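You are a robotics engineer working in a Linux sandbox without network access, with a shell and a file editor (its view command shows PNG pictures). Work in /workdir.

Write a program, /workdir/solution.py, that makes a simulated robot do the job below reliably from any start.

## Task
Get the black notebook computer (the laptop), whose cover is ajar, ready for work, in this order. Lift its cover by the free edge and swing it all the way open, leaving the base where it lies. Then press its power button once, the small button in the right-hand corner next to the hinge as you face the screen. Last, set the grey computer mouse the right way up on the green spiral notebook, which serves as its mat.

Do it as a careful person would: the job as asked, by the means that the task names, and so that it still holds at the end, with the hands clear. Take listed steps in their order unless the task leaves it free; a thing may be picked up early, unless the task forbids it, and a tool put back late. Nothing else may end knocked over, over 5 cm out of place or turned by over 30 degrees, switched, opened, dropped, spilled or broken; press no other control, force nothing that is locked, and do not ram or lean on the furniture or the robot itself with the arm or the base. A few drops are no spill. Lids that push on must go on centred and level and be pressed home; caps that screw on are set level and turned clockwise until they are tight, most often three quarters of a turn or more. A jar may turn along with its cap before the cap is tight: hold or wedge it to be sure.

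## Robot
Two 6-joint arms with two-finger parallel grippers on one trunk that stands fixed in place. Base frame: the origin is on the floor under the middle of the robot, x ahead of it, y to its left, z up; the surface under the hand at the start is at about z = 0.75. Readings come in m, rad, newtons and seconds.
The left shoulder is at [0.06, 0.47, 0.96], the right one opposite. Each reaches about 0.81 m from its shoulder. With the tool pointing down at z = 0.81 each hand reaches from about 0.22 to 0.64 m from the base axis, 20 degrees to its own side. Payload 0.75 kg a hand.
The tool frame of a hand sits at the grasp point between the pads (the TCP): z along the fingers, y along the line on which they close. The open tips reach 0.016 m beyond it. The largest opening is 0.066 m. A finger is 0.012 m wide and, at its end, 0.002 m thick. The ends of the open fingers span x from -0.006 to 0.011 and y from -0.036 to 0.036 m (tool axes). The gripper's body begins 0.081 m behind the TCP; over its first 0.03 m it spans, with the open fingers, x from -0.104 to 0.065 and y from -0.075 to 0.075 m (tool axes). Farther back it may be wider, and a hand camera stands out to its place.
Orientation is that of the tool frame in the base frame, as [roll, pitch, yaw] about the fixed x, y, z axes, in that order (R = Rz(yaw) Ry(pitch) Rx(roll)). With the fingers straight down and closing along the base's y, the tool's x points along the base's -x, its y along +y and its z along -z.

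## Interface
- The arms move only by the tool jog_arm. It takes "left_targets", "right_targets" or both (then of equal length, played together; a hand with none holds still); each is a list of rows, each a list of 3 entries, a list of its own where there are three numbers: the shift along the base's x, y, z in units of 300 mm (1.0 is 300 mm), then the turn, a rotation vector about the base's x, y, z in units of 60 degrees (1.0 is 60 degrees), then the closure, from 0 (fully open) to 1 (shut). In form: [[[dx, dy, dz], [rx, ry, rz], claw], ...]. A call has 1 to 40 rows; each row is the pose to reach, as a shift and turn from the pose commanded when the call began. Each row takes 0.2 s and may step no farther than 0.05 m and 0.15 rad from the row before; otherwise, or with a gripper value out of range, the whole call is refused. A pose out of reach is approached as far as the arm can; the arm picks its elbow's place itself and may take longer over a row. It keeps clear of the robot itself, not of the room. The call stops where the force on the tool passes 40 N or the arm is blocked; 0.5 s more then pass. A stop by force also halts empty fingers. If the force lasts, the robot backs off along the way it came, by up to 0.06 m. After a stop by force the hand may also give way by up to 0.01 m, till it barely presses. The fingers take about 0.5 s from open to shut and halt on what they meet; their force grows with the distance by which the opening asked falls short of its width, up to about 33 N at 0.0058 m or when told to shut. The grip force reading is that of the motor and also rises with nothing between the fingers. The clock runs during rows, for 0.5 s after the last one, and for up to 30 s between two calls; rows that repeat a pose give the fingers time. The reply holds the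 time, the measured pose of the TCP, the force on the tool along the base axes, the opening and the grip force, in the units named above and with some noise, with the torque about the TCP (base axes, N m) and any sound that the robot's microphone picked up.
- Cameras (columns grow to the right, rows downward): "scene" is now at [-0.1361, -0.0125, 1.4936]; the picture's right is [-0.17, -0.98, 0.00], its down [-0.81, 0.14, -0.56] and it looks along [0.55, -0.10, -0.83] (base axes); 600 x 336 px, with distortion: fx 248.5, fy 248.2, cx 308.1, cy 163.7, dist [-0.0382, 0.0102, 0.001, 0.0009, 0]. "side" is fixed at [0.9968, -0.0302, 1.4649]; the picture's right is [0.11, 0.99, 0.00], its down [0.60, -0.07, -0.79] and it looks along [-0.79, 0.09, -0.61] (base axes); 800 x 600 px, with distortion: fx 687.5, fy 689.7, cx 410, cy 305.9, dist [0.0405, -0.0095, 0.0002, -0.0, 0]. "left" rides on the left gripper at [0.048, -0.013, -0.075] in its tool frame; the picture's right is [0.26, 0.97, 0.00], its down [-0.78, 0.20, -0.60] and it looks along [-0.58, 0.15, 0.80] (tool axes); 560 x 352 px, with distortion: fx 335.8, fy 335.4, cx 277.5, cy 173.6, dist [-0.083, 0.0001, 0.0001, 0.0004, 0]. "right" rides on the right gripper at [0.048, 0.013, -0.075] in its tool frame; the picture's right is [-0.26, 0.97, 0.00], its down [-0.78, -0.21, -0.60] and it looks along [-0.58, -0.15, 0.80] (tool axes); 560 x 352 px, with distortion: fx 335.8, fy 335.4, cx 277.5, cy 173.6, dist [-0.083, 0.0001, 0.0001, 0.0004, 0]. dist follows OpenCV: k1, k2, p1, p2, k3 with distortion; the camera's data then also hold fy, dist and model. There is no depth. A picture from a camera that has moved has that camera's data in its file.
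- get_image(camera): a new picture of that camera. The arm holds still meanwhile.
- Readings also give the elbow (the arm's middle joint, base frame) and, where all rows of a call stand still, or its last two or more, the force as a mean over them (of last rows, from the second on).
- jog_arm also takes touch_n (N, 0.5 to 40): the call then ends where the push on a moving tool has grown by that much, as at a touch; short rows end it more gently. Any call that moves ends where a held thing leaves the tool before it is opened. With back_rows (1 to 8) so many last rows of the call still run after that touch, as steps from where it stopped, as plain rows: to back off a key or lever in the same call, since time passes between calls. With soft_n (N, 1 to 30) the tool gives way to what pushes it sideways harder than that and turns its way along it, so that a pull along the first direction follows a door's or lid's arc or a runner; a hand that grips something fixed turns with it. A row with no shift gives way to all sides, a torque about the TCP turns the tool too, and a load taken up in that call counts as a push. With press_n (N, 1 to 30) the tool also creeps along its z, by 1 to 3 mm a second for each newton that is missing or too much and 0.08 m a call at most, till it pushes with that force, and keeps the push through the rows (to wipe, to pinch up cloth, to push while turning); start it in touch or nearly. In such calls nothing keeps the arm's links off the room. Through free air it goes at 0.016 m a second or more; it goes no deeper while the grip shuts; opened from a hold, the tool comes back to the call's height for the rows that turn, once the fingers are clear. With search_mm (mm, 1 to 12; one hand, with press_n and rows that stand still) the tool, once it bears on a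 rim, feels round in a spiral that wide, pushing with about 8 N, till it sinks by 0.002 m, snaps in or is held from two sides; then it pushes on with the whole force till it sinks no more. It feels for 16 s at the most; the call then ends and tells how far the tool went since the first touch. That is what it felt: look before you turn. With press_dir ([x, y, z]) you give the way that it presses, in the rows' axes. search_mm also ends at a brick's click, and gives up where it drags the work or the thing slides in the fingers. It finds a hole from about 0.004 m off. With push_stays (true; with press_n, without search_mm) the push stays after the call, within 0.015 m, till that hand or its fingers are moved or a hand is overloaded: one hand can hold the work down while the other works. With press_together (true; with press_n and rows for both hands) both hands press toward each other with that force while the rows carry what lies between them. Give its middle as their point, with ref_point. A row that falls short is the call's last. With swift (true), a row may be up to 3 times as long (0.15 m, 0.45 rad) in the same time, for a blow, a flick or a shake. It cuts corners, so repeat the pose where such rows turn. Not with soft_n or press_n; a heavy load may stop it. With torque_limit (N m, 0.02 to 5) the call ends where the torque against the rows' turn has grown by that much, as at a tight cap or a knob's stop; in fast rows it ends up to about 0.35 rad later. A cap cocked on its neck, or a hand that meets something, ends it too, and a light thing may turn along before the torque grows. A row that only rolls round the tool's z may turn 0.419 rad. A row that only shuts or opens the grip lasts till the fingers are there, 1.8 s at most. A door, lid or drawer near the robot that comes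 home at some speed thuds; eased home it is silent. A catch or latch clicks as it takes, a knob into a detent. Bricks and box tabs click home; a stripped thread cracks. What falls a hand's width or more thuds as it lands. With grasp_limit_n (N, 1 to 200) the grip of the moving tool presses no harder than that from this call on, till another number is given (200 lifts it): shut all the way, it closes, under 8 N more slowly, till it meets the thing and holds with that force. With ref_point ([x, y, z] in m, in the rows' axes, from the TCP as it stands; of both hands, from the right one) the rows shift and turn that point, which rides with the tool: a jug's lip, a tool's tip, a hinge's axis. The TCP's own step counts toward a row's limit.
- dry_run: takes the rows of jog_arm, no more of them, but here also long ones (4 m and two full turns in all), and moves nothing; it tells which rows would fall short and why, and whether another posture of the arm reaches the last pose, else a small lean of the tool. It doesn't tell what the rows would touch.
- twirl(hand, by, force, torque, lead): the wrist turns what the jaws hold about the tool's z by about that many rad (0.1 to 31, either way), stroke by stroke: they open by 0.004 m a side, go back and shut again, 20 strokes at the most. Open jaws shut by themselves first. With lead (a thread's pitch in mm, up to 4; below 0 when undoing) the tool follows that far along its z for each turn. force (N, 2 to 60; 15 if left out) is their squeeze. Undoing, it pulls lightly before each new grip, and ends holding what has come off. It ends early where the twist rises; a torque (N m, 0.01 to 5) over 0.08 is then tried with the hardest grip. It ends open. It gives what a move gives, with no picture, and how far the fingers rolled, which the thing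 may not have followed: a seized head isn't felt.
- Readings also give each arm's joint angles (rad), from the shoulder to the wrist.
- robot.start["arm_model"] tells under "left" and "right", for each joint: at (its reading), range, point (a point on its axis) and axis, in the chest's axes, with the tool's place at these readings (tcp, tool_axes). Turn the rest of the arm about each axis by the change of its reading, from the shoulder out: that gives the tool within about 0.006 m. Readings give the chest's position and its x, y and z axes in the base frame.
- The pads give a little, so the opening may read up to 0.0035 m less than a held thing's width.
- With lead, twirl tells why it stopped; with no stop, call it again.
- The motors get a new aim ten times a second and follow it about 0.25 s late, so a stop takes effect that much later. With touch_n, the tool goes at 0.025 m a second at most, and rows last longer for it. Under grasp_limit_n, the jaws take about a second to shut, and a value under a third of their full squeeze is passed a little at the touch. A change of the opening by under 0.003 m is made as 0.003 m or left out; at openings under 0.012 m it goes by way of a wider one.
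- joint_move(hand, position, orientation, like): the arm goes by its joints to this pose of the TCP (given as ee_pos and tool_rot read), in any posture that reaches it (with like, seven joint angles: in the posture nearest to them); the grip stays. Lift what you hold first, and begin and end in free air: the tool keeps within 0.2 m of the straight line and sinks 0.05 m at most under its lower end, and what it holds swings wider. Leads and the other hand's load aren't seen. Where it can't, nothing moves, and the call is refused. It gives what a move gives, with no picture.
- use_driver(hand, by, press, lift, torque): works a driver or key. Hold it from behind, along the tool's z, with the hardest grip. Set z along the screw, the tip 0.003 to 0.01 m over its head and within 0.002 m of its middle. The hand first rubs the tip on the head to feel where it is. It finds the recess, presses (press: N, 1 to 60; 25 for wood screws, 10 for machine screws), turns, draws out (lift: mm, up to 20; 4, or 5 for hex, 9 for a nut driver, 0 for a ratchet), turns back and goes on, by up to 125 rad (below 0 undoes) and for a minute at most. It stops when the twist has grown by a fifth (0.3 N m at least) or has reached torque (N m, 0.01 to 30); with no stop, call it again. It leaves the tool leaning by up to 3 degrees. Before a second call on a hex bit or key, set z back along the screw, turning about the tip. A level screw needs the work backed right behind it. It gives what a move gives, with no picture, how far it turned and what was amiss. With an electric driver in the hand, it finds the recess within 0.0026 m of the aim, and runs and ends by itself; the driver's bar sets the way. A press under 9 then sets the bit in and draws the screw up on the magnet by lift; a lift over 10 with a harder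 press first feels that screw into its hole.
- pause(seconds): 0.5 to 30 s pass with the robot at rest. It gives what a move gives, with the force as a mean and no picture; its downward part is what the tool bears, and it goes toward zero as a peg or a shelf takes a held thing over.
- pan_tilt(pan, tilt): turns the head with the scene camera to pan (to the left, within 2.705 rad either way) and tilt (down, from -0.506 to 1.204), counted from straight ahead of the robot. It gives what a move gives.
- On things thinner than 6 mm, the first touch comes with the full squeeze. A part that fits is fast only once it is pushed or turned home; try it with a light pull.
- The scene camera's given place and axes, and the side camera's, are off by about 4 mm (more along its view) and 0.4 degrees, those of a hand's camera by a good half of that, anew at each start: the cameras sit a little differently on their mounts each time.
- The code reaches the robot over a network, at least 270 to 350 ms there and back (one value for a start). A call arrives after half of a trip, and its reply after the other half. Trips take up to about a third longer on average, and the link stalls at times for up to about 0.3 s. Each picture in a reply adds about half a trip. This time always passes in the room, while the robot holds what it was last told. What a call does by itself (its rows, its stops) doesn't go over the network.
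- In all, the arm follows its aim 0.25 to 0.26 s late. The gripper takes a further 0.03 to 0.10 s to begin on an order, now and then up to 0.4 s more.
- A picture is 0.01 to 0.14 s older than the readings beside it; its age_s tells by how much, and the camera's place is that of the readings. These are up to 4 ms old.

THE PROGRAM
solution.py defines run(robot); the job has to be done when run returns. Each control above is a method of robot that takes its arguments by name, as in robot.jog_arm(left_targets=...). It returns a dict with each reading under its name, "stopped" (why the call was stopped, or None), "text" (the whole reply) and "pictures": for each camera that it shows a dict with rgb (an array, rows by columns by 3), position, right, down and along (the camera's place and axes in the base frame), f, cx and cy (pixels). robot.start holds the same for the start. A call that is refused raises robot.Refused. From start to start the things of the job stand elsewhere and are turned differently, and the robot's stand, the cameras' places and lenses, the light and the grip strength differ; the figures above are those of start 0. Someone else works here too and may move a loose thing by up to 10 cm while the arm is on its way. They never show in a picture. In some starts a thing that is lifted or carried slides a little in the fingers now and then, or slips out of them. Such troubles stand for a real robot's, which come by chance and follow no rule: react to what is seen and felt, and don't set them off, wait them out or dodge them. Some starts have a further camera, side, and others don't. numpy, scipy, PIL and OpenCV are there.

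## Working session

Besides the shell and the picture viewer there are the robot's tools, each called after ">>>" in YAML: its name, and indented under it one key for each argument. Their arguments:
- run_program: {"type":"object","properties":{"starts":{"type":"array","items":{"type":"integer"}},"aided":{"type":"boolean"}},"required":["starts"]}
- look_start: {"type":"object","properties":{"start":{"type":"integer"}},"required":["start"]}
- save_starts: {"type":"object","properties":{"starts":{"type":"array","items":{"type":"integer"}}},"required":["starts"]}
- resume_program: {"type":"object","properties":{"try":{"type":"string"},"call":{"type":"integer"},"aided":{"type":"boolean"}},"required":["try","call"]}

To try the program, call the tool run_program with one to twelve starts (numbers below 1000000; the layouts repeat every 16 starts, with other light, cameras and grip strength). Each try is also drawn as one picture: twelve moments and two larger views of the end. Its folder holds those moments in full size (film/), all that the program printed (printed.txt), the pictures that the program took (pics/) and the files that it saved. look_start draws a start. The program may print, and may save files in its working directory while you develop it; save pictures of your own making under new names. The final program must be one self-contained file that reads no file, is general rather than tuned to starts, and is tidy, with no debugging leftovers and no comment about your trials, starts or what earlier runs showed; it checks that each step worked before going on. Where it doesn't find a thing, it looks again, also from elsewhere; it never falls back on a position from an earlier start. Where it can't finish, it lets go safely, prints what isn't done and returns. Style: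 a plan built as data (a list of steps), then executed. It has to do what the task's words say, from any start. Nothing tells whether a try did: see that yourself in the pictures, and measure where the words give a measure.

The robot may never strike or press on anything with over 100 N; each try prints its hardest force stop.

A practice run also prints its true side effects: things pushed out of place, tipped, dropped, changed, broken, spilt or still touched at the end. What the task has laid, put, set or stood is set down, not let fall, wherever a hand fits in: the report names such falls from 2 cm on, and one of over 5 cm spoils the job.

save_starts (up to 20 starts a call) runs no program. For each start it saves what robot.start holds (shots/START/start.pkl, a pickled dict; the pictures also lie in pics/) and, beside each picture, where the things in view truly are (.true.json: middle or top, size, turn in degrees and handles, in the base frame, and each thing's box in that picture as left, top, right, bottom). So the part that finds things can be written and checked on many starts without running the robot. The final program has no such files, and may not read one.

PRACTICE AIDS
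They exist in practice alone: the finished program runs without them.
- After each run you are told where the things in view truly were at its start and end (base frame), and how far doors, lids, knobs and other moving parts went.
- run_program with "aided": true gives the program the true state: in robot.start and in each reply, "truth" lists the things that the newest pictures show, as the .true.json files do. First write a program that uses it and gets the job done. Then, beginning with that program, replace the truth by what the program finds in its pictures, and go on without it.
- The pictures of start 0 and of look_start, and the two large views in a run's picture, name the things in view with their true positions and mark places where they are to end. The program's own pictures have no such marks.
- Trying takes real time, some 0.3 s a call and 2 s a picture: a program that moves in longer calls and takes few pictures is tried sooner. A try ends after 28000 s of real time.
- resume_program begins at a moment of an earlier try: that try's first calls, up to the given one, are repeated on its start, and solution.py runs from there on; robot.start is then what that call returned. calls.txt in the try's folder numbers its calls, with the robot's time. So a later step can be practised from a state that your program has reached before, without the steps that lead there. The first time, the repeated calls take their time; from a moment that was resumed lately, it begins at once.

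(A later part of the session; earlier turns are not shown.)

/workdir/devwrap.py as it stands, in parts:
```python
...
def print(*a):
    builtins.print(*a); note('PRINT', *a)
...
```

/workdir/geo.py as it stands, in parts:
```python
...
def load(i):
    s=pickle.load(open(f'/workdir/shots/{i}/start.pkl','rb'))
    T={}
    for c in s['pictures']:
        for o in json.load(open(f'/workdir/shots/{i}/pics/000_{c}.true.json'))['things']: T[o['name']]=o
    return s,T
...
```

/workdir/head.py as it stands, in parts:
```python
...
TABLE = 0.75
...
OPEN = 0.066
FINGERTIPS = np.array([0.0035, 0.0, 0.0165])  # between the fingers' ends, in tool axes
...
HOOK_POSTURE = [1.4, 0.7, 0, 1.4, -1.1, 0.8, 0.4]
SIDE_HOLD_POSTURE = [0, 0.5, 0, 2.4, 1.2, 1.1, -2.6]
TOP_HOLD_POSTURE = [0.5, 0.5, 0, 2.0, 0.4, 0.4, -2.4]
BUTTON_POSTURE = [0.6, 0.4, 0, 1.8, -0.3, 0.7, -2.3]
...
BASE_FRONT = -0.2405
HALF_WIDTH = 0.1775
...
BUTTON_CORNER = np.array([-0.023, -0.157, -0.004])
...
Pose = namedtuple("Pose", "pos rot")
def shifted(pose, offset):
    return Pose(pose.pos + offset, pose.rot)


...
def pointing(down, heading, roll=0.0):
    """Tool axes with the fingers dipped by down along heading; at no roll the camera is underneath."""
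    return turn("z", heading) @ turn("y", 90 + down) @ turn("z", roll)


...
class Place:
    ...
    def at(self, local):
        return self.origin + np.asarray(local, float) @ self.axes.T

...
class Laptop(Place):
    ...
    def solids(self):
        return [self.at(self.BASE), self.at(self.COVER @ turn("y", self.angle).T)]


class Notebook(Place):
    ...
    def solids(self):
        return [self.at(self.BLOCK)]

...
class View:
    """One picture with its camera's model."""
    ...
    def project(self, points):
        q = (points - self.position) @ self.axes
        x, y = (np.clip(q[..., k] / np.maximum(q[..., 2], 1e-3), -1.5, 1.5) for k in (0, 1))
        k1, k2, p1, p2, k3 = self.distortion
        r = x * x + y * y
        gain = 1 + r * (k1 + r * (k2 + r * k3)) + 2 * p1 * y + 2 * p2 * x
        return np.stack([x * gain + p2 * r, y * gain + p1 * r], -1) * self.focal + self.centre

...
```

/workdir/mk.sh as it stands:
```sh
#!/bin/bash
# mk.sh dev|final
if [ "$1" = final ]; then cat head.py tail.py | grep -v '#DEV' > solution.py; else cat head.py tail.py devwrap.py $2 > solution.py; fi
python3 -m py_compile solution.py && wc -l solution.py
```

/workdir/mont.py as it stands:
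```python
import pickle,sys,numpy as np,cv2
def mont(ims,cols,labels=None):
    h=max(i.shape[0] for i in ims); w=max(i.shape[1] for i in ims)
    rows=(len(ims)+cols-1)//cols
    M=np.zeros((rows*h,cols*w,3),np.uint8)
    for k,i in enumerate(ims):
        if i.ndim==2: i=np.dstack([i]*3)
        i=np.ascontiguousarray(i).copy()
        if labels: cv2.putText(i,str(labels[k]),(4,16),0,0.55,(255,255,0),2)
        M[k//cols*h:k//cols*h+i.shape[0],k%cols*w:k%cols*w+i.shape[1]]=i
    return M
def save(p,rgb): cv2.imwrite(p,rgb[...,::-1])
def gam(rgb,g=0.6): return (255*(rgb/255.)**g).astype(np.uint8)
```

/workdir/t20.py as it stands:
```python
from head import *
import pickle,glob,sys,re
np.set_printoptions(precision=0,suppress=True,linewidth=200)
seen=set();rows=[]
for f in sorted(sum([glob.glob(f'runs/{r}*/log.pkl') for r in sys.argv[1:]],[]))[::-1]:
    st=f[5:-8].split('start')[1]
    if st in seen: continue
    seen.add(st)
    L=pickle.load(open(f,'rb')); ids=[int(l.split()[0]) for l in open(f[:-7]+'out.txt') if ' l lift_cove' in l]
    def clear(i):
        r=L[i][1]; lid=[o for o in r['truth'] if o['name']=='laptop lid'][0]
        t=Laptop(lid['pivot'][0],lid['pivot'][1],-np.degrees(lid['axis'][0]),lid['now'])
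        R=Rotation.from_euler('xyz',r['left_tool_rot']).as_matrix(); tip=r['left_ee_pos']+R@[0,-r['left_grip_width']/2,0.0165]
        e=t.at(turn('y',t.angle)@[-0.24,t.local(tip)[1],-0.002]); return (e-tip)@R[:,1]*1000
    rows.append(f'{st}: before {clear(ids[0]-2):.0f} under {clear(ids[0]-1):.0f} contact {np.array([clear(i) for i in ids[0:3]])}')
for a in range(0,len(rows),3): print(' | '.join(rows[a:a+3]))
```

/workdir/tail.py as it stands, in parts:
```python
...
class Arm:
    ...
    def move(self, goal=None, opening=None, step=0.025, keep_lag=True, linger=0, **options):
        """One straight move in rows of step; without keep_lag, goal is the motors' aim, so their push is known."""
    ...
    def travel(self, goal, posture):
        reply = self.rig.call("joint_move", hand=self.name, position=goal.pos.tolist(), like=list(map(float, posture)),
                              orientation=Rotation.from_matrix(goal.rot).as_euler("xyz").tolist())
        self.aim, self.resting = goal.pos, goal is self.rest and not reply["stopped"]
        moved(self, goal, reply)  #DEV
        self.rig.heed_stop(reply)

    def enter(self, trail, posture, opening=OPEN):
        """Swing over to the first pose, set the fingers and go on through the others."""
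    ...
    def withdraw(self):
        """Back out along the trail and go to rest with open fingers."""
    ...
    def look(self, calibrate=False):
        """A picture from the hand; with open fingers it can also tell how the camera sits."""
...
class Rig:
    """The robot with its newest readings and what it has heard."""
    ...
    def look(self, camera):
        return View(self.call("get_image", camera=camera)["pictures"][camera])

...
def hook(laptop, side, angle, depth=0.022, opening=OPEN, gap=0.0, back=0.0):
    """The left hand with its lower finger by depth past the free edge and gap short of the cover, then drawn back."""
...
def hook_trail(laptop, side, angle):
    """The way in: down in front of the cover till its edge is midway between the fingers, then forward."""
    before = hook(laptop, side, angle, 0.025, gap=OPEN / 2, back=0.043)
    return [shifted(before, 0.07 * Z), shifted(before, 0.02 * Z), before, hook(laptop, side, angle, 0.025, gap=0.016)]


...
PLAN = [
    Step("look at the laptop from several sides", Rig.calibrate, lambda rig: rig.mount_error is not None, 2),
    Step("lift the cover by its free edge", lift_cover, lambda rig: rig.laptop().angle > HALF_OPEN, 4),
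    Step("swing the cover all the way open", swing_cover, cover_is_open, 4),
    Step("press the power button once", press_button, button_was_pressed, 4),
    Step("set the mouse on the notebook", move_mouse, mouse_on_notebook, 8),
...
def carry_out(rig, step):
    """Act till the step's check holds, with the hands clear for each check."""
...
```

>>> run_program:
  starts: [1001,108,125,140,162,166]
  aided: true

```text
start 1001: the program ran to its end; ended at 188 s after 109 calls; force stops 0; side effects: none; picture: runs/033_start1001/film.png
truly, at the start (base frame, m): laptop lid middle [0.382, -0.08, 0.813], turned to 20.0 degrees (shut 0.0, open 105.0); computer mouse middle [0.283, 0.224, 0.769], turned 7.0 degrees; notebook middle [0.44, 0.203, 0.756], turned 90.0 degrees; laptop middle [0.375, -0.08, 0.76], turned 90.0 degrees
truly, at the end (base frame, m): laptop lid middle [0.4, -0.066, 0.797], turned to 11.9 degrees (shut 0.0, open 105.0); computer mouse middle [0.283, 0.224, 0.769], turned 7.0 degrees; notebook middle [0.44, 0.203, 0.756], turned 90.0 degrees; Left key middle [0.527, 0.467, 0.772], slid to -0.0 (shut 0.0, open 0.004); Right key middle [0.526, 0.43, 0.772], slid to -0.0 (shut 0.0, open 0.004); right Ctrl key middle [0.527, 0.493, 0.772], slid to -0.0 (shut 0.0, open 0.004); Menu key middle [0.528, 0.516, 0.772], slid to -0.0 (shut 0.0, open 0.004); number pad 0 key middle [0.525, 0.397, 0.772], slid to -0.0 (shut 0.0, open 0.004); Fn key middle [0.529, 0.539, 0.772], slid to -0.0 (shut 0.0, open 0.004); number pad dot key middle [0.524, 0.369, 0.772], slid to -0.0 (shut 0.0, open 0.004); Up key middle [0.545, 0.448, 0.772], slid to -0.0 (shut 0.0, open 0.004); right Alt key middle [0.529, 0.563, 0.772], slid to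 -0.0 (shut 0.0, open 0.004); right Shift key middle [0.547, 0.506, 0.772], slid to -0.0 (shut 0.0, open 0.004); number pad 1 key middle [0.544, 0.406, 0.772], slid to -0.0 (shut 0.0, open 0.004); number pad 2 key middle [0.543, 0.387, 0.772], slid to -0.0 (shut 0.0, open 0.004); number pad Enter key middle [0.533, 0.35, 0.772], slid to -0.0 (shut 0.0, open 0.004)
truly, parts that move: laptop lid turns from 0 (shut) to 105 (open) degrees: 20 at the start, 11.9 to 20 on the way, 11.9 at the end; Down key slides from 0 (shut) to 4 (open) mm: -0 at the start, -0 to -0 on the way, -0 at the end; Left key slides from 0 (shut) to 4 (open) mm: -0 at the start, -0 to -0 on the way, -0 at the end; Right key slides from 0 (shut) to 4 (open) mm: -0 at the start, -0 to -0 on the way, -0 at the end; right Ctrl key slides from 0 (shut) to 4 (open) mm: -0 at the start, -0 to -0 on the way, -0 at the end; Menu key slides from 0 (shut) to 4 (open) mm: -0 at the start, -0 to -0 on the way, -0 at the end; number pad 0 key slides from 0 (shut) to 4 (open) mm: -0 at the start, -0 to -0 on the way, -0 at the end; Fn key slides from 0 (shut) to 4 (open) mm: -0 at the start, -0 to -0 on the way, -0 at the end

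start 108: the program ran to its end; ended at 96 s after 56 calls; force stops 0; side effects: none; picture: runs/033_start108/film.png
truly, at the start (base frame, m): laptop lid middle [0.332, -0.13, 0.813], turned to 19.9 degrees (shut 0.0, open 105.0); computer mouse middle [0.236, 0.2, 0.769], turned 14.0 degrees; notebook middle [0.409, 0.181, 0.756], turned 89.0 degrees; laptop middle [0.325, -0.13, 0.76], turned 90.0 degrees; number pad Enter key middle [0.483, 0.3, 0.772], slid to -0.0 (shut 0.0, open 0.004)
truly, at the end (base frame, m): laptop lid middle [0.378, -0.131, 0.87], turned to 55.8 degrees (shut 0.0, open 105.0); laptop power button middle [0.421, -0.289, 0.766], slid to -0.0 (shut 0.0, open 0.002); computer mouse middle [0.236, 0.2, 0.769], turned 14.0 degrees; notebook middle [0.409, 0.181, 0.756], turned 89.0 degrees; Menu key middle [0.478, 0.466, 0.772], slid to -0.0 (shut 0.0, open 0.004); right Ctrl key middle [0.477, 0.443, 0.772], slid to -0.0 (shut 0.0, open 0.004); Fn key middle [0.479, 0.49, 0.772], slid to -0.0 (shut 0.0, open 0.004); Left key middle [0.477, 0.417, 0.772], slid to -0.0 (shut 0.0, open 0.004); right Alt key middle [0.479, 0.513, 0.772], slid to -0.0 (shut 0.0, open 0.004); Down key middle [0.476, 0.398, 0.772], slid to -0.0 (shut 0.0, open 0.004); right Shift key middle [0.496, 0.456, 0.772], slid to -0.0 (shut 0.0, open 0.004); Right key middle [0.476, 0.38, 0.772], slid to -0.0 (shut 0.0, open 0.004); slash key middle [0.497, 0.491, 0.772], slid to -0.0 (shut 0.0, open 0.004); comma key middle [0.498, 0.529, 0.772], slid to -0.0 (shut 0.0, open 0.004); Up key middle [0.495, 0.398, 0.772], slid to -0.0 (shut 0.0, open 0.004); number pad 0 key middle [0.475, 0.347, 0.772], slid to -0.0 (shut 0.0, open 0.004)
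truly, parts that move: laptop lid turns from 0 (shut) to 105 (open) degrees: 19.9 at the start, 19.7 to 55.9 on the way, 55.8 at the end; number pad Enter key slides from 0 (shut) to 4 (open) mm: -0 at the start, -0 to -0 on the way, -0 at the end; Menu key slides from 0 (shut) to 4 (open) mm: -0 at the start, -0 to -0 on the way, -0 at the end; right Ctrl key slides from 0 (shut) to 4 (open) mm: -0 at the start, -0 to -0 on the way, -0 at the end; Fn key slides from 0 (shut) to 4 (open) mm: -0 at the start, -0 to -0 on the way, -0 at the end; Left key slides from 0 (shut) to 4 (open) mm: -0 at the start, -0 to -0 on the way, -0 at the end; right Alt key slides from 0 (shut) to 4 (open) mm: -0 at the start, -0 to -0 on the way, -0 at the end; Down key slides from 0 (shut) to 4 (open) mm: -0 at the start, -0 to -0 on the way, -0 at the end

start 125: the program ran to its end; ended at 98 s after 54 calls; force stops 0; side effects: none; picture: runs/033_start125/film.png
truly, at the start (base frame, m): laptop lid middle [0.332, -0.13, 0.813], turned to 20.0 degrees (shut 0.0, open 105.0); computer mouse middle [0.245, 0.15, 0.769], turned 0.0 degrees; notebook middle [0.41, 0.169, 0.756], turned 98.0 degrees; laptop middle [0.325, -0.13, 0.76], turned 90.0 degrees
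truly, at the end (base frame, m): laptop lid middle [0.377, -0.133, 0.864], turned to 50.9 degrees (shut 0.0, open 105.0); laptop power button middle [0.423, -0.292, 0.766], slid to -0.0 (shut 0.0, open 0.002); computer mouse middle [0.245, 0.15, 0.769], turned 0.0 degrees; notebook middle [0.41, 0.169, 0.756], turned 98.0 degrees; Menu key middle [0.478, 0.466, 0.772], slid to -0.0 (shut 0.0, open 0.004); right Ctrl key middle [0.477, 0.443, 0.772], slid to -0.0 (shut 0.0, open 0.004); Fn key middle [0.479, 0.49, 0.772], slid to -0.0 (shut 0.0, open 0.004); Left key middle [0.477, 0.417, 0.772], slid to -0.0 (shut 0.0, open 0.004); right Alt key middle [0.479, 0.513, 0.772], slid to -0.0 (shut 0.0, open 0.004); Down key middle [0.476, 0.398, 0.772], slid to -0.0 (shut 0.0, open 0.004); Right key middle [0.476, 0.38, 0.772], slid to -0.0 (shut 0.0, open 0.004); right Shift key middle [0.496, 0.456, 0.772], slid to -0.0 (shut 0.0, open 0.004); dot key middle [0.498, 0.51, 0.772], slid to -0.0 (shut 0.0, open 0.004); Up key middle [0.495, 0.398, 0.772], slid to -0.0 (shut 0.0, open 0.004); comma key middle [0.498, 0.529, 0.772], slid to -0.0 (shut 0.0, open 0.004); number pad 0 key middle [0.475, 0.347, 0.772], slid to -0.0 (shut 0.0, open 0.004)
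truly, parts that move: laptop lid turns from 0 (shut) to 105 (open) degrees: 20 at the start, 19.8 to 51 on the way, 50.9 at the end; Menu key slides from 0 (shut) to 4 (open) mm: -0 at the start, -0 to -0 on the way, -0 at the end; right Ctrl key slides from 0 (shut) to 4 (open) mm: -0 at the start, -0 to -0 on the way, -0 at the end; Fn key slides from 0 (shut) to 4 (open) mm: -0 at the start, -0 to -0 on the way, -0 at the end; Left key slides from 0 (shut) to 4 (open) mm: -0 at the start, -0 to -0 on the way, -0 at the end; right Alt key slides from 0 (shut) to 4 (open) mm: -0 at the start, -0 to -0 on the way, -0 at the end; Down key slides from 0 (shut) to 4 (open) mm: -0 at the start, -0 to -0 on the way, -0 at the end; Right key slides from 0 (shut) to 4 (open) mm: -0 at the start, -0 to -0 on the way, -0 at the end

start 140: the program ran to its end; ended at 99 s after 60 calls; force stops 0; side effects: none; picture: runs/033_start140/film.png
truly, at the start (base frame, m): laptop lid middle [0.332, -0.13, 0.813], turned to 20.0 degrees (shut 0.0, open 105.0); computer mouse middle [0.236, 0.2, 0.769], turned 14.0 degrees; notebook middle [0.409, 0.181, 0.756], turned 89.0 degrees; laptop middle [0.325, -0.13, 0.76], turned 90.0 degrees
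truly, at the end (base frame, m): laptop lid middle [0.384, -0.133, 0.869], turned to 54.8 degrees (shut 0.0, open 105.0); laptop power button middle [0.423, -0.293, 0.766], slid to -0.0 (shut 0.0, open 0.002); computer mouse middle [0.236, 0.2, 0.769], turned 14.0 degrees; notebook middle [0.409, 0.181, 0.756], turned 89.0 degrees; right Ctrl key middle [0.477, 0.443, 0.772], slid to -0.0 (shut 0.0, open 0.004); right Alt key middle [0.479, 0.513, 0.772], slid to -0.0 (shut 0.0, open 0.004); right Shift key middle [0.496, 0.456, 0.772], slid to -0.0 (shut 0.0, open 0.004); Right key middle [0.476, 0.38, 0.772], slid to -0.0 (shut 0.0, open 0.004); Up key middle [0.495, 0.398, 0.772], slid to -0.0 (shut 0.0, open 0.004); number pad 0 key middle [0.475, 0.347, 0.772], slid to -0.0 (shut 0.0, open 0.004); Space key middle [0.481, 0.583, 0.772], slid to -0.0 (shut 0.0, open 0.004); Enter key middle [0.515, 0.451, 0.772], slid to -0.0 (shut 0.0, open 0.004); number pad dot key middle [0.474, 0.319, 0.772], slid to -0.0 (shut 0.0, open 0.004); backslash key middle [0.534, 0.444, 0.772], slid to -0.0 (shut 0.0, open 0.004); number pad 3 key middle [0.493, 0.319, 0.772], slid to -0.0 (shut 0.0, open 0.004); keyboard middle [0.528, 0.5, 0.757], turned -92.0 degrees
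truly, parts that move: laptop lid turns from 0 (shut) to 105 (open) degrees: 20 at the start, 19.8 to 54.9 on the way, 54.8 at the end; Menu key slides from 0 (shut) to 4 (open) mm: -0 at the start, -0 to -0 on the way, -0 at the end; right Ctrl key slides from 0 (shut) to 4 (open) mm: -0 at the start, -0 to -0 on the way, -0 at the end; Fn key slides from 0 (shut) to 4 (open) mm: -0 at the start, -0 to -0 on the way, -0 at the end; right Alt key slides from 0 (shut) to 4 (open) mm: -0 at the start, -0 to -0 on the way, -0 at the end; Right key slides from 0 (shut) to 4 (open) mm: -0 at the start, -0 to -0 on the way, -0 at the end; right Shift key slides from 0 (shut) to 4 (open) mm: -0 at the start, -0 to -0 on the way, -0 at the end; number pad 0 key slides from 0 (shut) to 4 (open) mm: -0 at the start, -0 to -0 on the way, -0 at the end

start 162: the program ran to its end; ended at 89 s after 52 calls; force stops 0; side effects: none; picture: runs/033_start162/film.png
truly, at the start (base frame, m): laptop lid middle [0.382, -0.03, 0.812], turned to 19.8 degrees (shut 0.0, open 105.0); computer mouse middle [0.282, 0.36, 0.769], turned 9.0 degrees; notebook middle [0.445, 0.27, 0.756], turned -90.0 degrees; laptop middle [0.375, -0.03, 0.76], turned 90.0 degrees
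truly, at the end (base frame, m): laptop lid middle [0.43, -0.031, 0.872], turned to 57.2 degrees (shut 0.0, open 105.0); laptop power button middle [0.47, -0.189, 0.766], slid to -0.0 (shut 0.0, open 0.002); computer mouse middle [0.282, 0.36, 0.769], turned 9.0 degrees; notebook middle [0.445, 0.27, 0.756], turned -90.0 degrees; Right key middle [0.526, 0.48, 0.772], slid to -0.0 (shut 0.0, open 0.004); number pad 0 key middle [0.525, 0.447, 0.772], slid to -0.0 (shut 0.0, open 0.004); number pad dot key middle [0.524, 0.419, 0.772], slid to -0.0 (shut 0.0, open 0.004); right Ctrl key middle [0.528, 0.543, 0.772], slid to -0.0 (shut 0.0, open 0.004); number pad Enter key middle [0.533, 0.4, 0.772], slid to -0.0 (shut 0.0, open 0.004); number pad 1 key middle [0.544, 0.456, 0.772], slid to -0.0 (shut 0.0, open 0.004); number pad 2 key middle [0.543, 0.437, 0.772], slid to -0.0 (shut 0.0, open 0.004); Up key middle [0.545, 0.498, 0.772], slid to -0.0 (shut 0.0, open 0.004); number pad 3 key middle [0.543, 0.418, 0.772], slid to -0.0 (shut 0.0, open 0.004); Fn key middle [0.529, 0.589, 0.772], slid to -0.0 (shut 0.0, open 0.004); right Shift key middle [0.547, 0.556, 0.772], slid to -0.0 (shut 0.0, open 0.004); number pad 4 key middle [0.563, 0.455, 0.772], slid to -0.0 (shut 0.0, open 0.004)
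truly, parts that move: laptop lid turns from 0 (shut) to 105 (open) degrees: 19.8 at the start, 19.5 to 57.4 on the way, 57.2 at the end; Right key slides from 0 (shut) to 4 (open) mm: -0 at the start, -0 to -0 on the way, -0 at the end; number pad 0 key slides from 0 (shut) to 4 (open) mm: -0 at the start, -0 to -0 on the way, -0 at the end; number pad dot key slides from 0 (shut) to 4 (open) mm: -0 at the start, -0 to -0 on the way, -0 at the end; number pad Enter key slides from 0 (shut) to 4 (open) mm: -0 at the start, -0 to -0 on the way, -0 at the end; number pad 1 key slides from 0 (shut) to 4 (open) mm: -0 at the start, -0 to -0 on the way, -0 at the end; number pad 2 key slides from 0 (shut) to 4 (open) mm: -0 at the start, -0 to -0 on the way, -0 at the end; Up key slides from 0 (shut) to 4 (open) mm: -0 at the start, -0 to -0 on the way, -0 at the end

start 166: the program ran to its end; ended at 101 s after 59 calls; force stops 0; side effects: none; picture: runs/033_start166/film.png
truly, at the start (base frame, m): laptop lid middle [0.382, -0.08, 0.813], turned to 20.0 degrees (shut 0.0, open 105.0); computer mouse middle [0.279, 0.207, 0.769], turned 0.0 degrees; notebook middle [0.445, 0.22, 0.756], turned -90.0 degrees; laptop middle [0.375, -0.08, 0.76], turned 90.0 degrees
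truly, at the end (base frame, m): laptop lid middle [0.431, -0.082, 0.87], turned to 55.2 degrees (shut 0.0, open 105.0); laptop power button middle [0.472, -0.241, 0.766], slid to -0.0 (shut 0.0, open 0.002); computer mouse middle [0.279, 0.207, 0.769], turned 0.0 degrees; notebook middle [0.445, 0.22, 0.756], turned -90.0 degrees; Left key middle [0.527, 0.467, 0.772], slid to -0.0 (shut 0.0, open 0.004); right Ctrl key middle [0.527, 0.493, 0.772], slid to -0.0 (shut 0.0, open 0.004); Right key middle [0.526, 0.43, 0.772], slid to -0.0 (shut 0.0, open 0.004); Menu key middle [0.528, 0.516, 0.772], slid to -0.0 (shut 0.0, open 0.004); number pad 0 key middle [0.525, 0.397, 0.772], slid to -0.0 (shut 0.0, open 0.004); Fn key middle [0.529, 0.539, 0.772], slid to -0.0 (shut 0.0, open 0.004); number pad dot key middle [0.524, 0.369, 0.772], slid to -0.0 (shut 0.0, open 0.004); right Alt key middle [0.529, 0.563, 0.772], slid to -0.0 (shut 0.0, open 0.004); right Shift key middle [0.547, 0.506, 0.772], slid to -0.0 (shut 0.0, open 0.004); number pad 1 key middle [0.544, 0.406, 0.772], slid to -0.0 (shut 0.0, open 0.004); number pad 2 key middle [0.543, 0.387, 0.772], slid to -0.0 (shut 0.0, open 0.004); number pad Enter key middle [0.533, 0.35, 0.772], slid to -0.0 (shut 0.0, open 0.004)
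truly, parts that move: laptop lid turns from 0 (shut) to 105 (open) degrees: 20 at the start, 19.8 to 55.3 on the way, 55.2 at the end; Left key slides from 0 (shut) to 4 (open) mm: -0 at the start, -0 to -0 on the way, -0 at the end; Down key slides from 0 (shut) to 4 (open) mm: -0 at the start, -0 to -0 on the way, -0 at the end; right Ctrl key slides from 0 (shut) to 4 (open) mm: -0 at the start, -0 to -0 on the way, -0 at the end; Right key slides from 0 (shut) to 4 (open) mm: -0 at the start, -0 to -0 on the way, -0 at the end; Menu key slides from 0 (shut) to 4 (open) mm: -0 at the start, -0 to -0 on the way, -0 at the end; number pad 0 key slides from 0 (shut) to 4 (open) mm: -0 at the start, -0 to -0 on the way, -0 at the end; Fn key slides from 0 (shut) to 4 (open) mm: -0 at the start, -0 to -0 on the way, -0 at the end
```

```bash
cd /workdir && python3 t20.py 033; grep -n "l enter\|l lift_cove" runs/033_start1001/out.txt | cut -c1-170 | sed -n '1,8p;18,27p'; ls runs/033_start1001/film runs/033_start1001/pics | head -40; cat runs/033_start1001/calls.txt | sed -n 22,30p | cut -c1-150
```

```text
166: before 31 under 17 contact [3. 4. 6.] | 162: before 30 under 17 contact [5. 6. 5.] | 140: before 28 under 16 contact [2. 3. 4.]
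125: before 23 under 22 contact [-12. -13. -13.] | 108: before 30 under 17 contact [2. 3. 4.] | 1001: before 7 under -0 contact [-19. -41. -42.]
21:22 l enter [251 -64 932] e [1 6 -9] 1 lag [-1 -6 9] F [-3 17 2] w 66 | lid 19.9 [0 0 0] -0.0 R [304 -242 786] [-10 -4 24]
22:23 l enter [250 -74 897] e [1 -5 6] 1 lag [-2 -1 3] F [-0 -2 5] w 66 | lid 19.8 [0 0 0] -0.0 R [304 -242 786] [-8 -4 24]
23:24 l enter [248 -75 886] e [-1 -5 14] 2 lag [-1 4 -11] F [-1 -7 12] w 65 | lid 17.5 [0 0 0] -0.0 R [304 -242 786] [-10 -4 24]
24:25 l enter [274 -76 871] e [-16 -6 9] 2 lag [15 10 -21] F [-10 12 18] w 64 | lid 14.7 [13 -11 0] -3.4 R [308 -243 786] [-5 -4 22]
25:26 l lift_cove [304 -64 874] e [-4 6 -28] 5 lag [4 -6 28] F [-1 7 -6] w 66 | lid 14.6 [14 -12 0] -3.4 R [308 -243 786] [-7 -4 23]
26:27 l lift_cove [290 -66 879] e [1 3 -25] 1 lag [-1 -3 25] F [3 -19 -7] w 14 | lid 14.6 [14 -12 0] -3.4 R [308 -243 786] [-7 -4 22]
28:28 l lift_cove [316 -63 894] e [-2 6 -32] 1 lag [2 -6 32] F [-2 3 -8] w 66 | lid 14.6 [14 -12 0] -3.4 R [308 -243 786] [-7 -5 21]
29:29 l lift_cove [300 -68 899] e [0 2 -26] 1 lag [-0 -2 26] F [5 -19 -6] w 14 | lid 14.6 [14 -12 0] -3.4 R [308 -243 786] [-6 -3 22]
70:64 l enter [268 -51 911] e [1 6 -8] 1 lag [-1 -6 8] F [-3 17 3] w 65 | lid 14.6 [22 6 0] -4.0 R [316 -233 786] [-10 -2 25]
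71:65 l enter [267 -60 873] e [0 -2 4] 0 lag [-1 -4 4] F [-0 8 6] w 65 | lid 14.5 [22 6 0] -4.0 R [316 -233 786] [-11 -3 24]
72:66 l enter [267 -63 867] e [1 -5 18] 2 lag [-1 -4 4] F [-1 3 11] w 64 | lid 13.5 [22 6 0] -4.0 R [316 -233 786] [-10 -3 25] left hand out of reach, approached as far a
73:67 l enter [267 -63 865] e [-38 -3 25] 2 lag [-1 -4 4] F [-3 7 11] w 64 | lid 12.9 [22 6 0] -4.0 R [316 -232 786] [-10 -4 25] left hand out of reach, approached as far
74:68 l lift_cove [322 -51 862] e [-0 9 -19] 2 lag [0 -9 19] F [-6 16 4] w 65 | lid 12.4 [22 6 0] -4.0 R [316 -232 786] [-10 -3 25]
75:69 l lift_cove [306 -51 857] e [2 8 -36] 2 lag [-2 -8 36] F [6 -17 -8] w 14 | lid 12.4 [22 6 0] -4.0 R [316 -232 786] [-10 -3 25]
77:70 l lift_cove [327 -49 864] e [-2 12 -40] 1 lag [2 -12 40] F [-1 4 -6] w 66 | lid 12.3 [22 6 0] -4.0 R [316 -232 786] [-10 -3 25]
78:71 l lift_cove [308 -52 863] e [1 8 -35] 1 lag [-1 -8 35] F [6 -17 -8] w 14 | lid 12.3 [22 6 0] -4.0 R [316 -232 786] [-10 -2 25]
80:72 l lift_cove [330 -49 870] e [-2 12 -41] 1 lag [2 -12 41] F [-3 3 -8] w 65 | lid 12.3 [22 6 0] -4.0 R [316 -232 786] [-9 -3 25]
81:73 l lift_cove [311 -52 870] e [2 7 -35] 1 lag [-2 -7 35] F [6 -17 -8] w 14 | lid 12.3 [22 6 0] -4.0 R [316 -232 786] [-10 -3 24]
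runs/033_start1001/film:
00_0s.png
01_12s.png
02_22s.png
03_39s.png
04_56s.png
05_72s.png
06_90s.png
07_99s.png
08_116s.png
09_145s.png
10_172s.png
11_188s.png

runs/033_start1001/pics:
000_left.json
000_left.png
000_right.json
000_right.png
000_scene.json
000_scene.png
000_side.json
000_side.png
005_scene.json
005_scene.png
007_scene.json
007_scene.png
009_scene.json
009_scene.png
011_scene.json
011_scene.png
012_scene.json
012_scene.png
013_scene.json
013_scene.png
024_scene.json
024_scene.png
065_scene.json
065_scene.png
066_scene.json
22 43.8 s joint_move
23 45.3 s jog_arm
24 46.5 s jog_arm
25 48.2 s jog_arm
26 50.6 s jog_arm
27 52.3 s jog_arm
28 54.3 s jog_arm
29 56.0 s jog_arm
30 58.0 s jog_arm
```

View /workdir/runs/033_start1001/film.png

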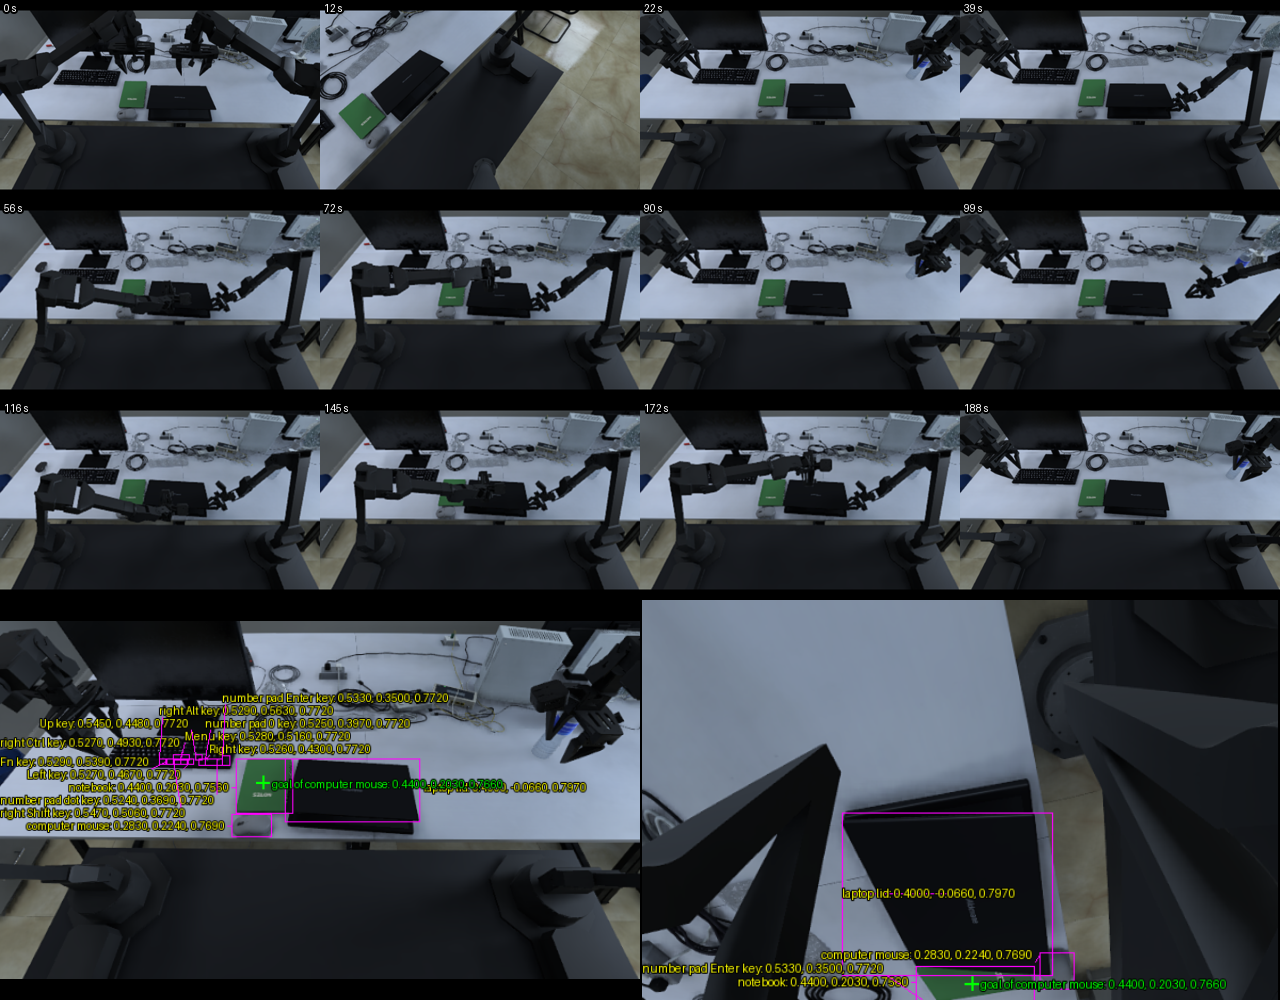

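```bash
cd /workdir && cat > e18.py <<'E'
def real_run(robot):
    rig = Rig(robot)
    carry_out(rig, PLAN[0])
    laptop, left = rig.laptop(), rig.left
    side, angle = max(0.0, -0.11 - laptop.origin[1]), laptop.angle
    trail = hook_trail(laptop, side, angle)
    left.enter(trail[:1], HOOK_POSTURE)
    def pics():
        for c in ('left', 'scene', 'side'):
            with suppress(Trouble): rig.look(c)
    pics()
    left.move(trail[1], step=0.015)
    pics()
    left.move(trail[2], step=0.015)
    pics()
E
./mk.sh dev e18.py; cat show.py
```

```text
971 solution.py
import sys,pickle
from mont import *
# usage: show.py run cols width idx[:x0,y0,x1,y1]...
L=pickle.load(open(f'runs/{sys.argv[1]}/log.pkl','rb')); cols=int(sys.argv[2]); W=int(sys.argv[3])
ims=[];lab=[]
for a in sys.argv[4:]:
    i=int(a.split(':')[0])
    for c,p in L[i][1]['pictures'].items():
        im=p['rgb']
        if ':' in a:
            x0,y0,x1,y1=map(int,a.split(':')[1].split(',')); im=im[y0:y1,x0:x1]
        ims.append(cv2.resize(gam(im,0.55),(W,int(W*im.shape[0]/im.shape[1])),interpolation=cv2.INTER_AREA if W<im.shape[1] else cv2.INTER_CUBIC));lab.append(f'{i} {L[i][0]}')
save('tmp/a.png',mont(ims,cols,lab))
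```

>>> run_program:
  starts: [1001,166]
  aided: true

```text
start 1001: the program ran to its end; ended at 34 s after 23 calls; force stops 0; side effects: laptop lid is still touched; picture: runs/034_start1001/film.png
truly, at the start (base frame, m): laptop lid middle [0.382, -0.08, 0.813], turned to 20.0 degrees (shut 0.0, open 105.0); computer mouse middle [0.283, 0.224, 0.769], turned 7.0 degrees; notebook middle [0.44, 0.203, 0.756], turned 90.0 degrees; laptop middle [0.375, -0.08, 0.76], turned 90.0 degrees
truly, at the end (base frame, m): laptop lid middle [0.38, -0.08, 0.807], turned to 17.2 degrees (shut 0.0, open 105.0); computer mouse middle [0.283, 0.224, 0.769], turned 7.0 degrees; notebook middle [0.44, 0.203, 0.756], turned 90.0 degrees; laptop middle [0.375, -0.08, 0.76], turned 90.0 degrees; bottle cap middle [0.59, -0.74, 0.966], turned -90.0 degrees
truly, parts that move: laptop lid turns from 0 (shut) to 105 (open) degrees: 20 at the start, 17.2 to 20 on the way, 17.2 at the end; Down key slides from 0 (shut) to 4 (open) mm: -0 at the start, -0 to -0 on the way, -0 at the end; Left key slides from 0 (shut) to 4 (open) mm: -0 at the start, -0 to -0 on the way, -0 at the end; Right key slides from 0 (shut) to 4 (open) mm: -0 at the start, -0 to -0 on the way, -0 at the end; right Ctrl key slides from 0 (shut) to 4 (open) mm: -0 at the start, -0 to -0 on the way, -0 at the end; Menu key slides from 0 (shut) to 4 (open) mm: -0 at the start, -0 to -0 on the way, -0 at the end; number pad 0 key slides from 0 (shut) to 4 (open) mm: -0 at the start, -0 to -0 on the way, -0 at the end; Fn key slides from 0 (shut) to 4 (open) mm: -0 at the start, -0 to -0 on the way, -0 at the end

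start 166: the program ran to its end; ended at 33 s after 23 calls; force stops 0; side effects: none; picture: runs/034_start166/film.png
truly, at the start (base frame, m): laptop lid middle [0.382, -0.08, 0.813], turned to 20.0 degrees (shut 0.0, open 105.0); computer mouse middle [0.279, 0.207, 0.769], turned 0.0 degrees; notebook middle [0.445, 0.22, 0.756], turned -90.0 degrees; laptop middle [0.375, -0.08, 0.76], turned 90.0 degrees
truly, at the end (base frame, m): laptop lid middle [0.382, -0.08, 0.813], turned to 20.0 degrees (shut 0.0, open 105.0); computer mouse middle [0.279, 0.207, 0.769], turned 0.0 degrees; notebook middle [0.445, 0.22, 0.756], turned -90.0 degrees; laptop middle [0.375, -0.08, 0.76], turned 90.0 degrees; bottle cap middle [0.59, -0.74, 0.966], turned -90.0 degrees
truly, parts that move: laptop lid turns from 0 (shut) to 105 (open) degrees: 20 at the start, 20 to 20 on the way, 20 at the end; Left key slides from 0 (shut) to 4 (open) mm: -0 at the start, -0 to -0 on the way, -0 at the end; Down key slides from 0 (shut) to 4 (open) mm: -0 at the start, -0 to -0 on the way, -0 at the end; right Ctrl key slides from 0 (shut) to 4 (open) mm: -0 at the start, -0 to -0 on the way, -0 at the end; Right key slides from 0 (shut) to 4 (open) mm: -0 at the start, -0 to -0 on the way, -0 at the end; Menu key slides from 0 (shut) to 4 (open) mm: -0 at the start, -0 to -0 on the way, -0 at the end; number pad 0 key slides from 0 (shut) to 4 (open) mm: -0 at the start, -0 to -0 on the way, -0 at the end; Fn key slides from 0 (shut) to 4 (open) mm: -0 at the start, -0 to -0 on the way, -0 at the end
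```

```bash
cd /workdir && cat > t21.py <<'E'
from head import *
from mont import *
import pickle,sys
ims=[];lab=[]
for run in sys.argv[1].split(','):
    L=pickle.load(open(f'runs/{run}/log.pkl','rb'))
    for i,(n,r) in enumerate(L):
        for o in r.get('truth') or []:
            if o['name']=='laptop lid': lid=o
        if n=='get_image' and sys.argv[2] in r['pictures'] and i>13:
            v=View(r['pictures'][sys.argv[2]]); im=np.ascontiguousarray(gam(v.rgb.astype(np.uint8),0.5))
            t=Laptop(lid['pivot'][0],lid['pivot'][1],-np.degrees(lid['axis'][0]),lid['now'])
            for s,col in zip(t.solids(),[(0,255,0),(255,0,0)]):
                for a in range(8):
                    for b in (1,2,4):
                        if a&b==0:
                            P=np.linspace(s[a],s[a|b],40); q=(P-v.position)@v.axes
                            for p,qq in zip(v.project(P),q):
                                if qq[2]>0.02 and abs(qq[0]/qq[2])<1.2 and abs(qq[1]/qq[2])<1.2: cv2.circle(im,tuple(np.int32(p)),1,col,-1)
            ims.append(im);lab.append(f'{run} {i}')
save('tmp/a.png',mont(ims,3,lab))
E
python3 t21.py 034_start1001,034_start166 left; grep " l " runs/034_start*/out.txt | cut -c1-140
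```

```text
runs/034_start1001/out.txt:1 l withdraw [302 468 1076] e [2 -2 -4] 1 lag [-2 2 4] F [12 -1 9] w 66 | lid 20.0 [0 0 0] -0.0 R [274 -96 1114] 
runs/034_start1001/out.txt:12 l enter [251 -65 934] e [1 5 -8] 1 lag [-1 -5 8] F [-2 14 3] w 66 | lid 20.0 [0 0 0] -0.0
runs/034_start1001/out.txt:16 l real_run [250 -74 897] e [0 -4 5] 1 lag [-1 -1 3] F [0 -5 6] w 66 | lid 19.9 [0 0 0] -0.0
runs/034_start1001/out.txt:20 l real_run [248 -75 885] e [-2 -5 13] 2 lag [0 4 -10] F [-0 -7 11] w 65 | lid 17.3 [0 0 0] -0.0
runs/034_start166/out.txt:1 l withdraw [302 469 1075] e [2 -1 -5] 2 lag [-2 1 5] F [13 -0 8] w 66 | lid 20.0 [0 0 0] -0.0 R [262 -125 1145] 
runs/034_start166/out.txt:12 l enter [245 -68 935] e [1 5 -8] 1 lag [-1 -5 8] F [-1 17 2] w 66 | lid 20.0 [0 0 0] -0.0
runs/034_start166/out.txt:16 l real_run [244 -77 900] e [0 -4 7] 1 lag [-1 -2 1] F [-0 -4 6] w 66 | lid 20.0 [0 0 0] -0.0
runs/034_start166/out.txt:20 l real_run [244 -73 872] e [0 0 -1] 0 lag [-1 -2 2] F [-1 -0 5] w 66 | lid 20.0 [0 0 0] -0.0
```

View /workdir/tmp/a.png

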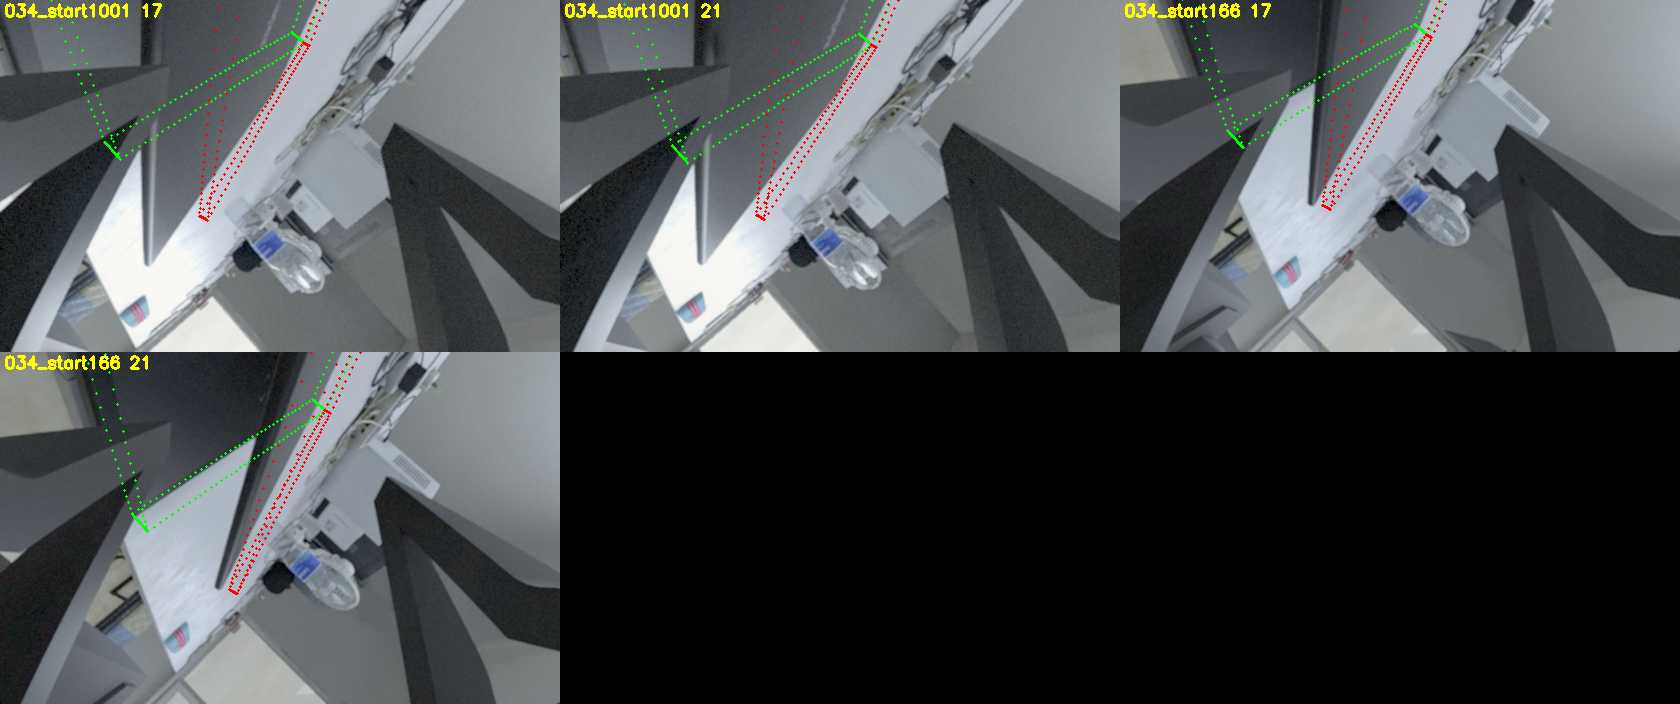

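```bash
cd /workdir && python3 - <<'E'
import pickle,numpy as np
L=pickle.load(open('runs/034_start1001/log.pkl','rb'))
m=L[0][1]['arm_model']
print({k:(v if k!='joints' else None) for k,v in m['left'].items()} if isinstance(m['left'],dict) else m['left'])
print(m.keys())
for j in m['left'].get('joints',[]): print(j)
print([k for k in L[12][1].keys()])
print([k for k in L[13][1].keys()])
print(L[12][1].get('left_joint angles'), L[12][1]['left_ee_pos'])
E
cat > e19.py <<'E'
def real_run(robot):
    rig = Rig(robot)
    carry_out(rig, PLAN[0])
    laptop, left, right = rig.laptop(), rig.left, rig.right
    side, angle = max(0.0, -0.11 - laptop.origin[1]), laptop.angle
    before = hook(laptop, side, angle, 0.025, gap=OPEN / 2, back=0.06)
    def go(arm, pose, posture):
        try:
            arm.travel(pose, posture); rig.look(arm.name)
        except Trouble as t: print(t)
    def down(arm, place, h, heading):
        toward = place - arm.shoulder
        bearing = np.degrees(np.arctan2(-toward[1], toward[0]))
        go(arm, Pose(np.r_[place[:2], TABLE + h], pointing(105, heading)), np.radians([bearing, 0, 0, 110, 0, 60, bearing + heading]))
    down(left, laptop.at([-0.15, 0.1, 0]), 0.27, 0)
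    go(left, shifted(before, [0, 0.2, 0.2]), HOOK_POSTURE)
    go(left, shifted(before, [0, 0.2, 0.1]), HOOK_POSTURE)
    go(left, shifted(before, 0.15 * Z), HOOK_POSTURE)
    go(left, shifted(before, 0.07 * Z), HOOK_POSTURE)
    left.trail = [shifted(before, 0.15 * Z)]
    left.withdraw()
    down(right, laptop.at([-0.15, -0.05, 0]), 0.27, 0)
    rot = laptop.axes @ pointing(65, 0, 180)
    go(right, Pose(laptop.at(BUTTON_CORNER) + [-0.13, 0, 0.24], rot), BUTTON_POSTURE)
    rot = laptop.axes @ pointing(68, 87, -95)
    go(right, Pose(laptop.at([BASE_FRONT - 0.02, -0.07, 0.27]), rot), TOP_HOLD_POSTURE)
    rot = laptop.axes @ pointing(27, 105, 27)
    pin = Pose(laptop.at([BASE_FRONT + 0.055, 0.025 - HALF_WIDTH, 0]) - rot @ [0, -0.008, FINGERTIPS[2]], rot)
    right.withdraw()
    go(right, shifted(pin, [0.008, -0.09, 0.11]), SIDE_HOLD_POSTURE)
    right.withdraw()
E
./mk.sh dev e19.py
```

```text
{'at': [1.04772, 0.26913, 0.0, 1.03166, -0.00052, 1.85546, 1.0472], 'range': [[-3.05433, 3.05433], [-1.81514, 1.22173], [0.0, 0.0], [0.03491, 3.10669], [-3.05433, 3.05433], [-1.8326, 2.19911], [-3.05433, 3.05433]], 'point': [[0.06, 0.47, -0.0481], [0.06, 0.47, 0.0], [0.06, 0.47, 0.0], [0.1285, 0.3512, 0.2734], [0.2248, 0.1842, 0.3267], [0.2729, 0.1007, 0.3534], [0.2722, 0.102, 0.2486]], 'axis': [[0.0, 0.0, -1.0], [0.8663, 0.4995, 0.0], [0.0, 0.0, 0.0], [0.8663, 0.4995, 0.0], [-0.4814, 0.8349, -0.2667], [0.8662, 0.4996, 0.0005], [0.0069, -0.013, 0.9999]], 'slides': [False, False, False, False, False, False, False], 'tcp': [0.2716, 0.1033, 0.1536], 'tool_axes': [[-1.0, -0.0004, 0.0061], [-0.0003, 0.9999, 0.013], [-0.0062, 0.013, -0.9999]]}
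dict_keys(['left', 'right'])
['stopped', 'text', 't', 'left_ee_pos', 'left_tool_rot', 'left_contact_force', 'left_wrist_torque', 'left_grip_width', 'left_grip_force', 'left_joint angles', 'left_elbow', 'right_ee_pos', 'right_tool_rot', 'right_contact_force', 'right_wrist_torque', 'right_grip_width', 'right_grip_force', 'right_joint angles', 'right_elbow', 'chest position', 'chest axes', 'head pan, tilt', 'truth', 'pictures']
['stopped', 'text', 'taken', 'truth', 'pictures']
[1.47, 0.497, 0.0, 1.597, -1.232, 0.805, 0.49] [0.251, -0.0648, 0.9343]
987 solution.py
```

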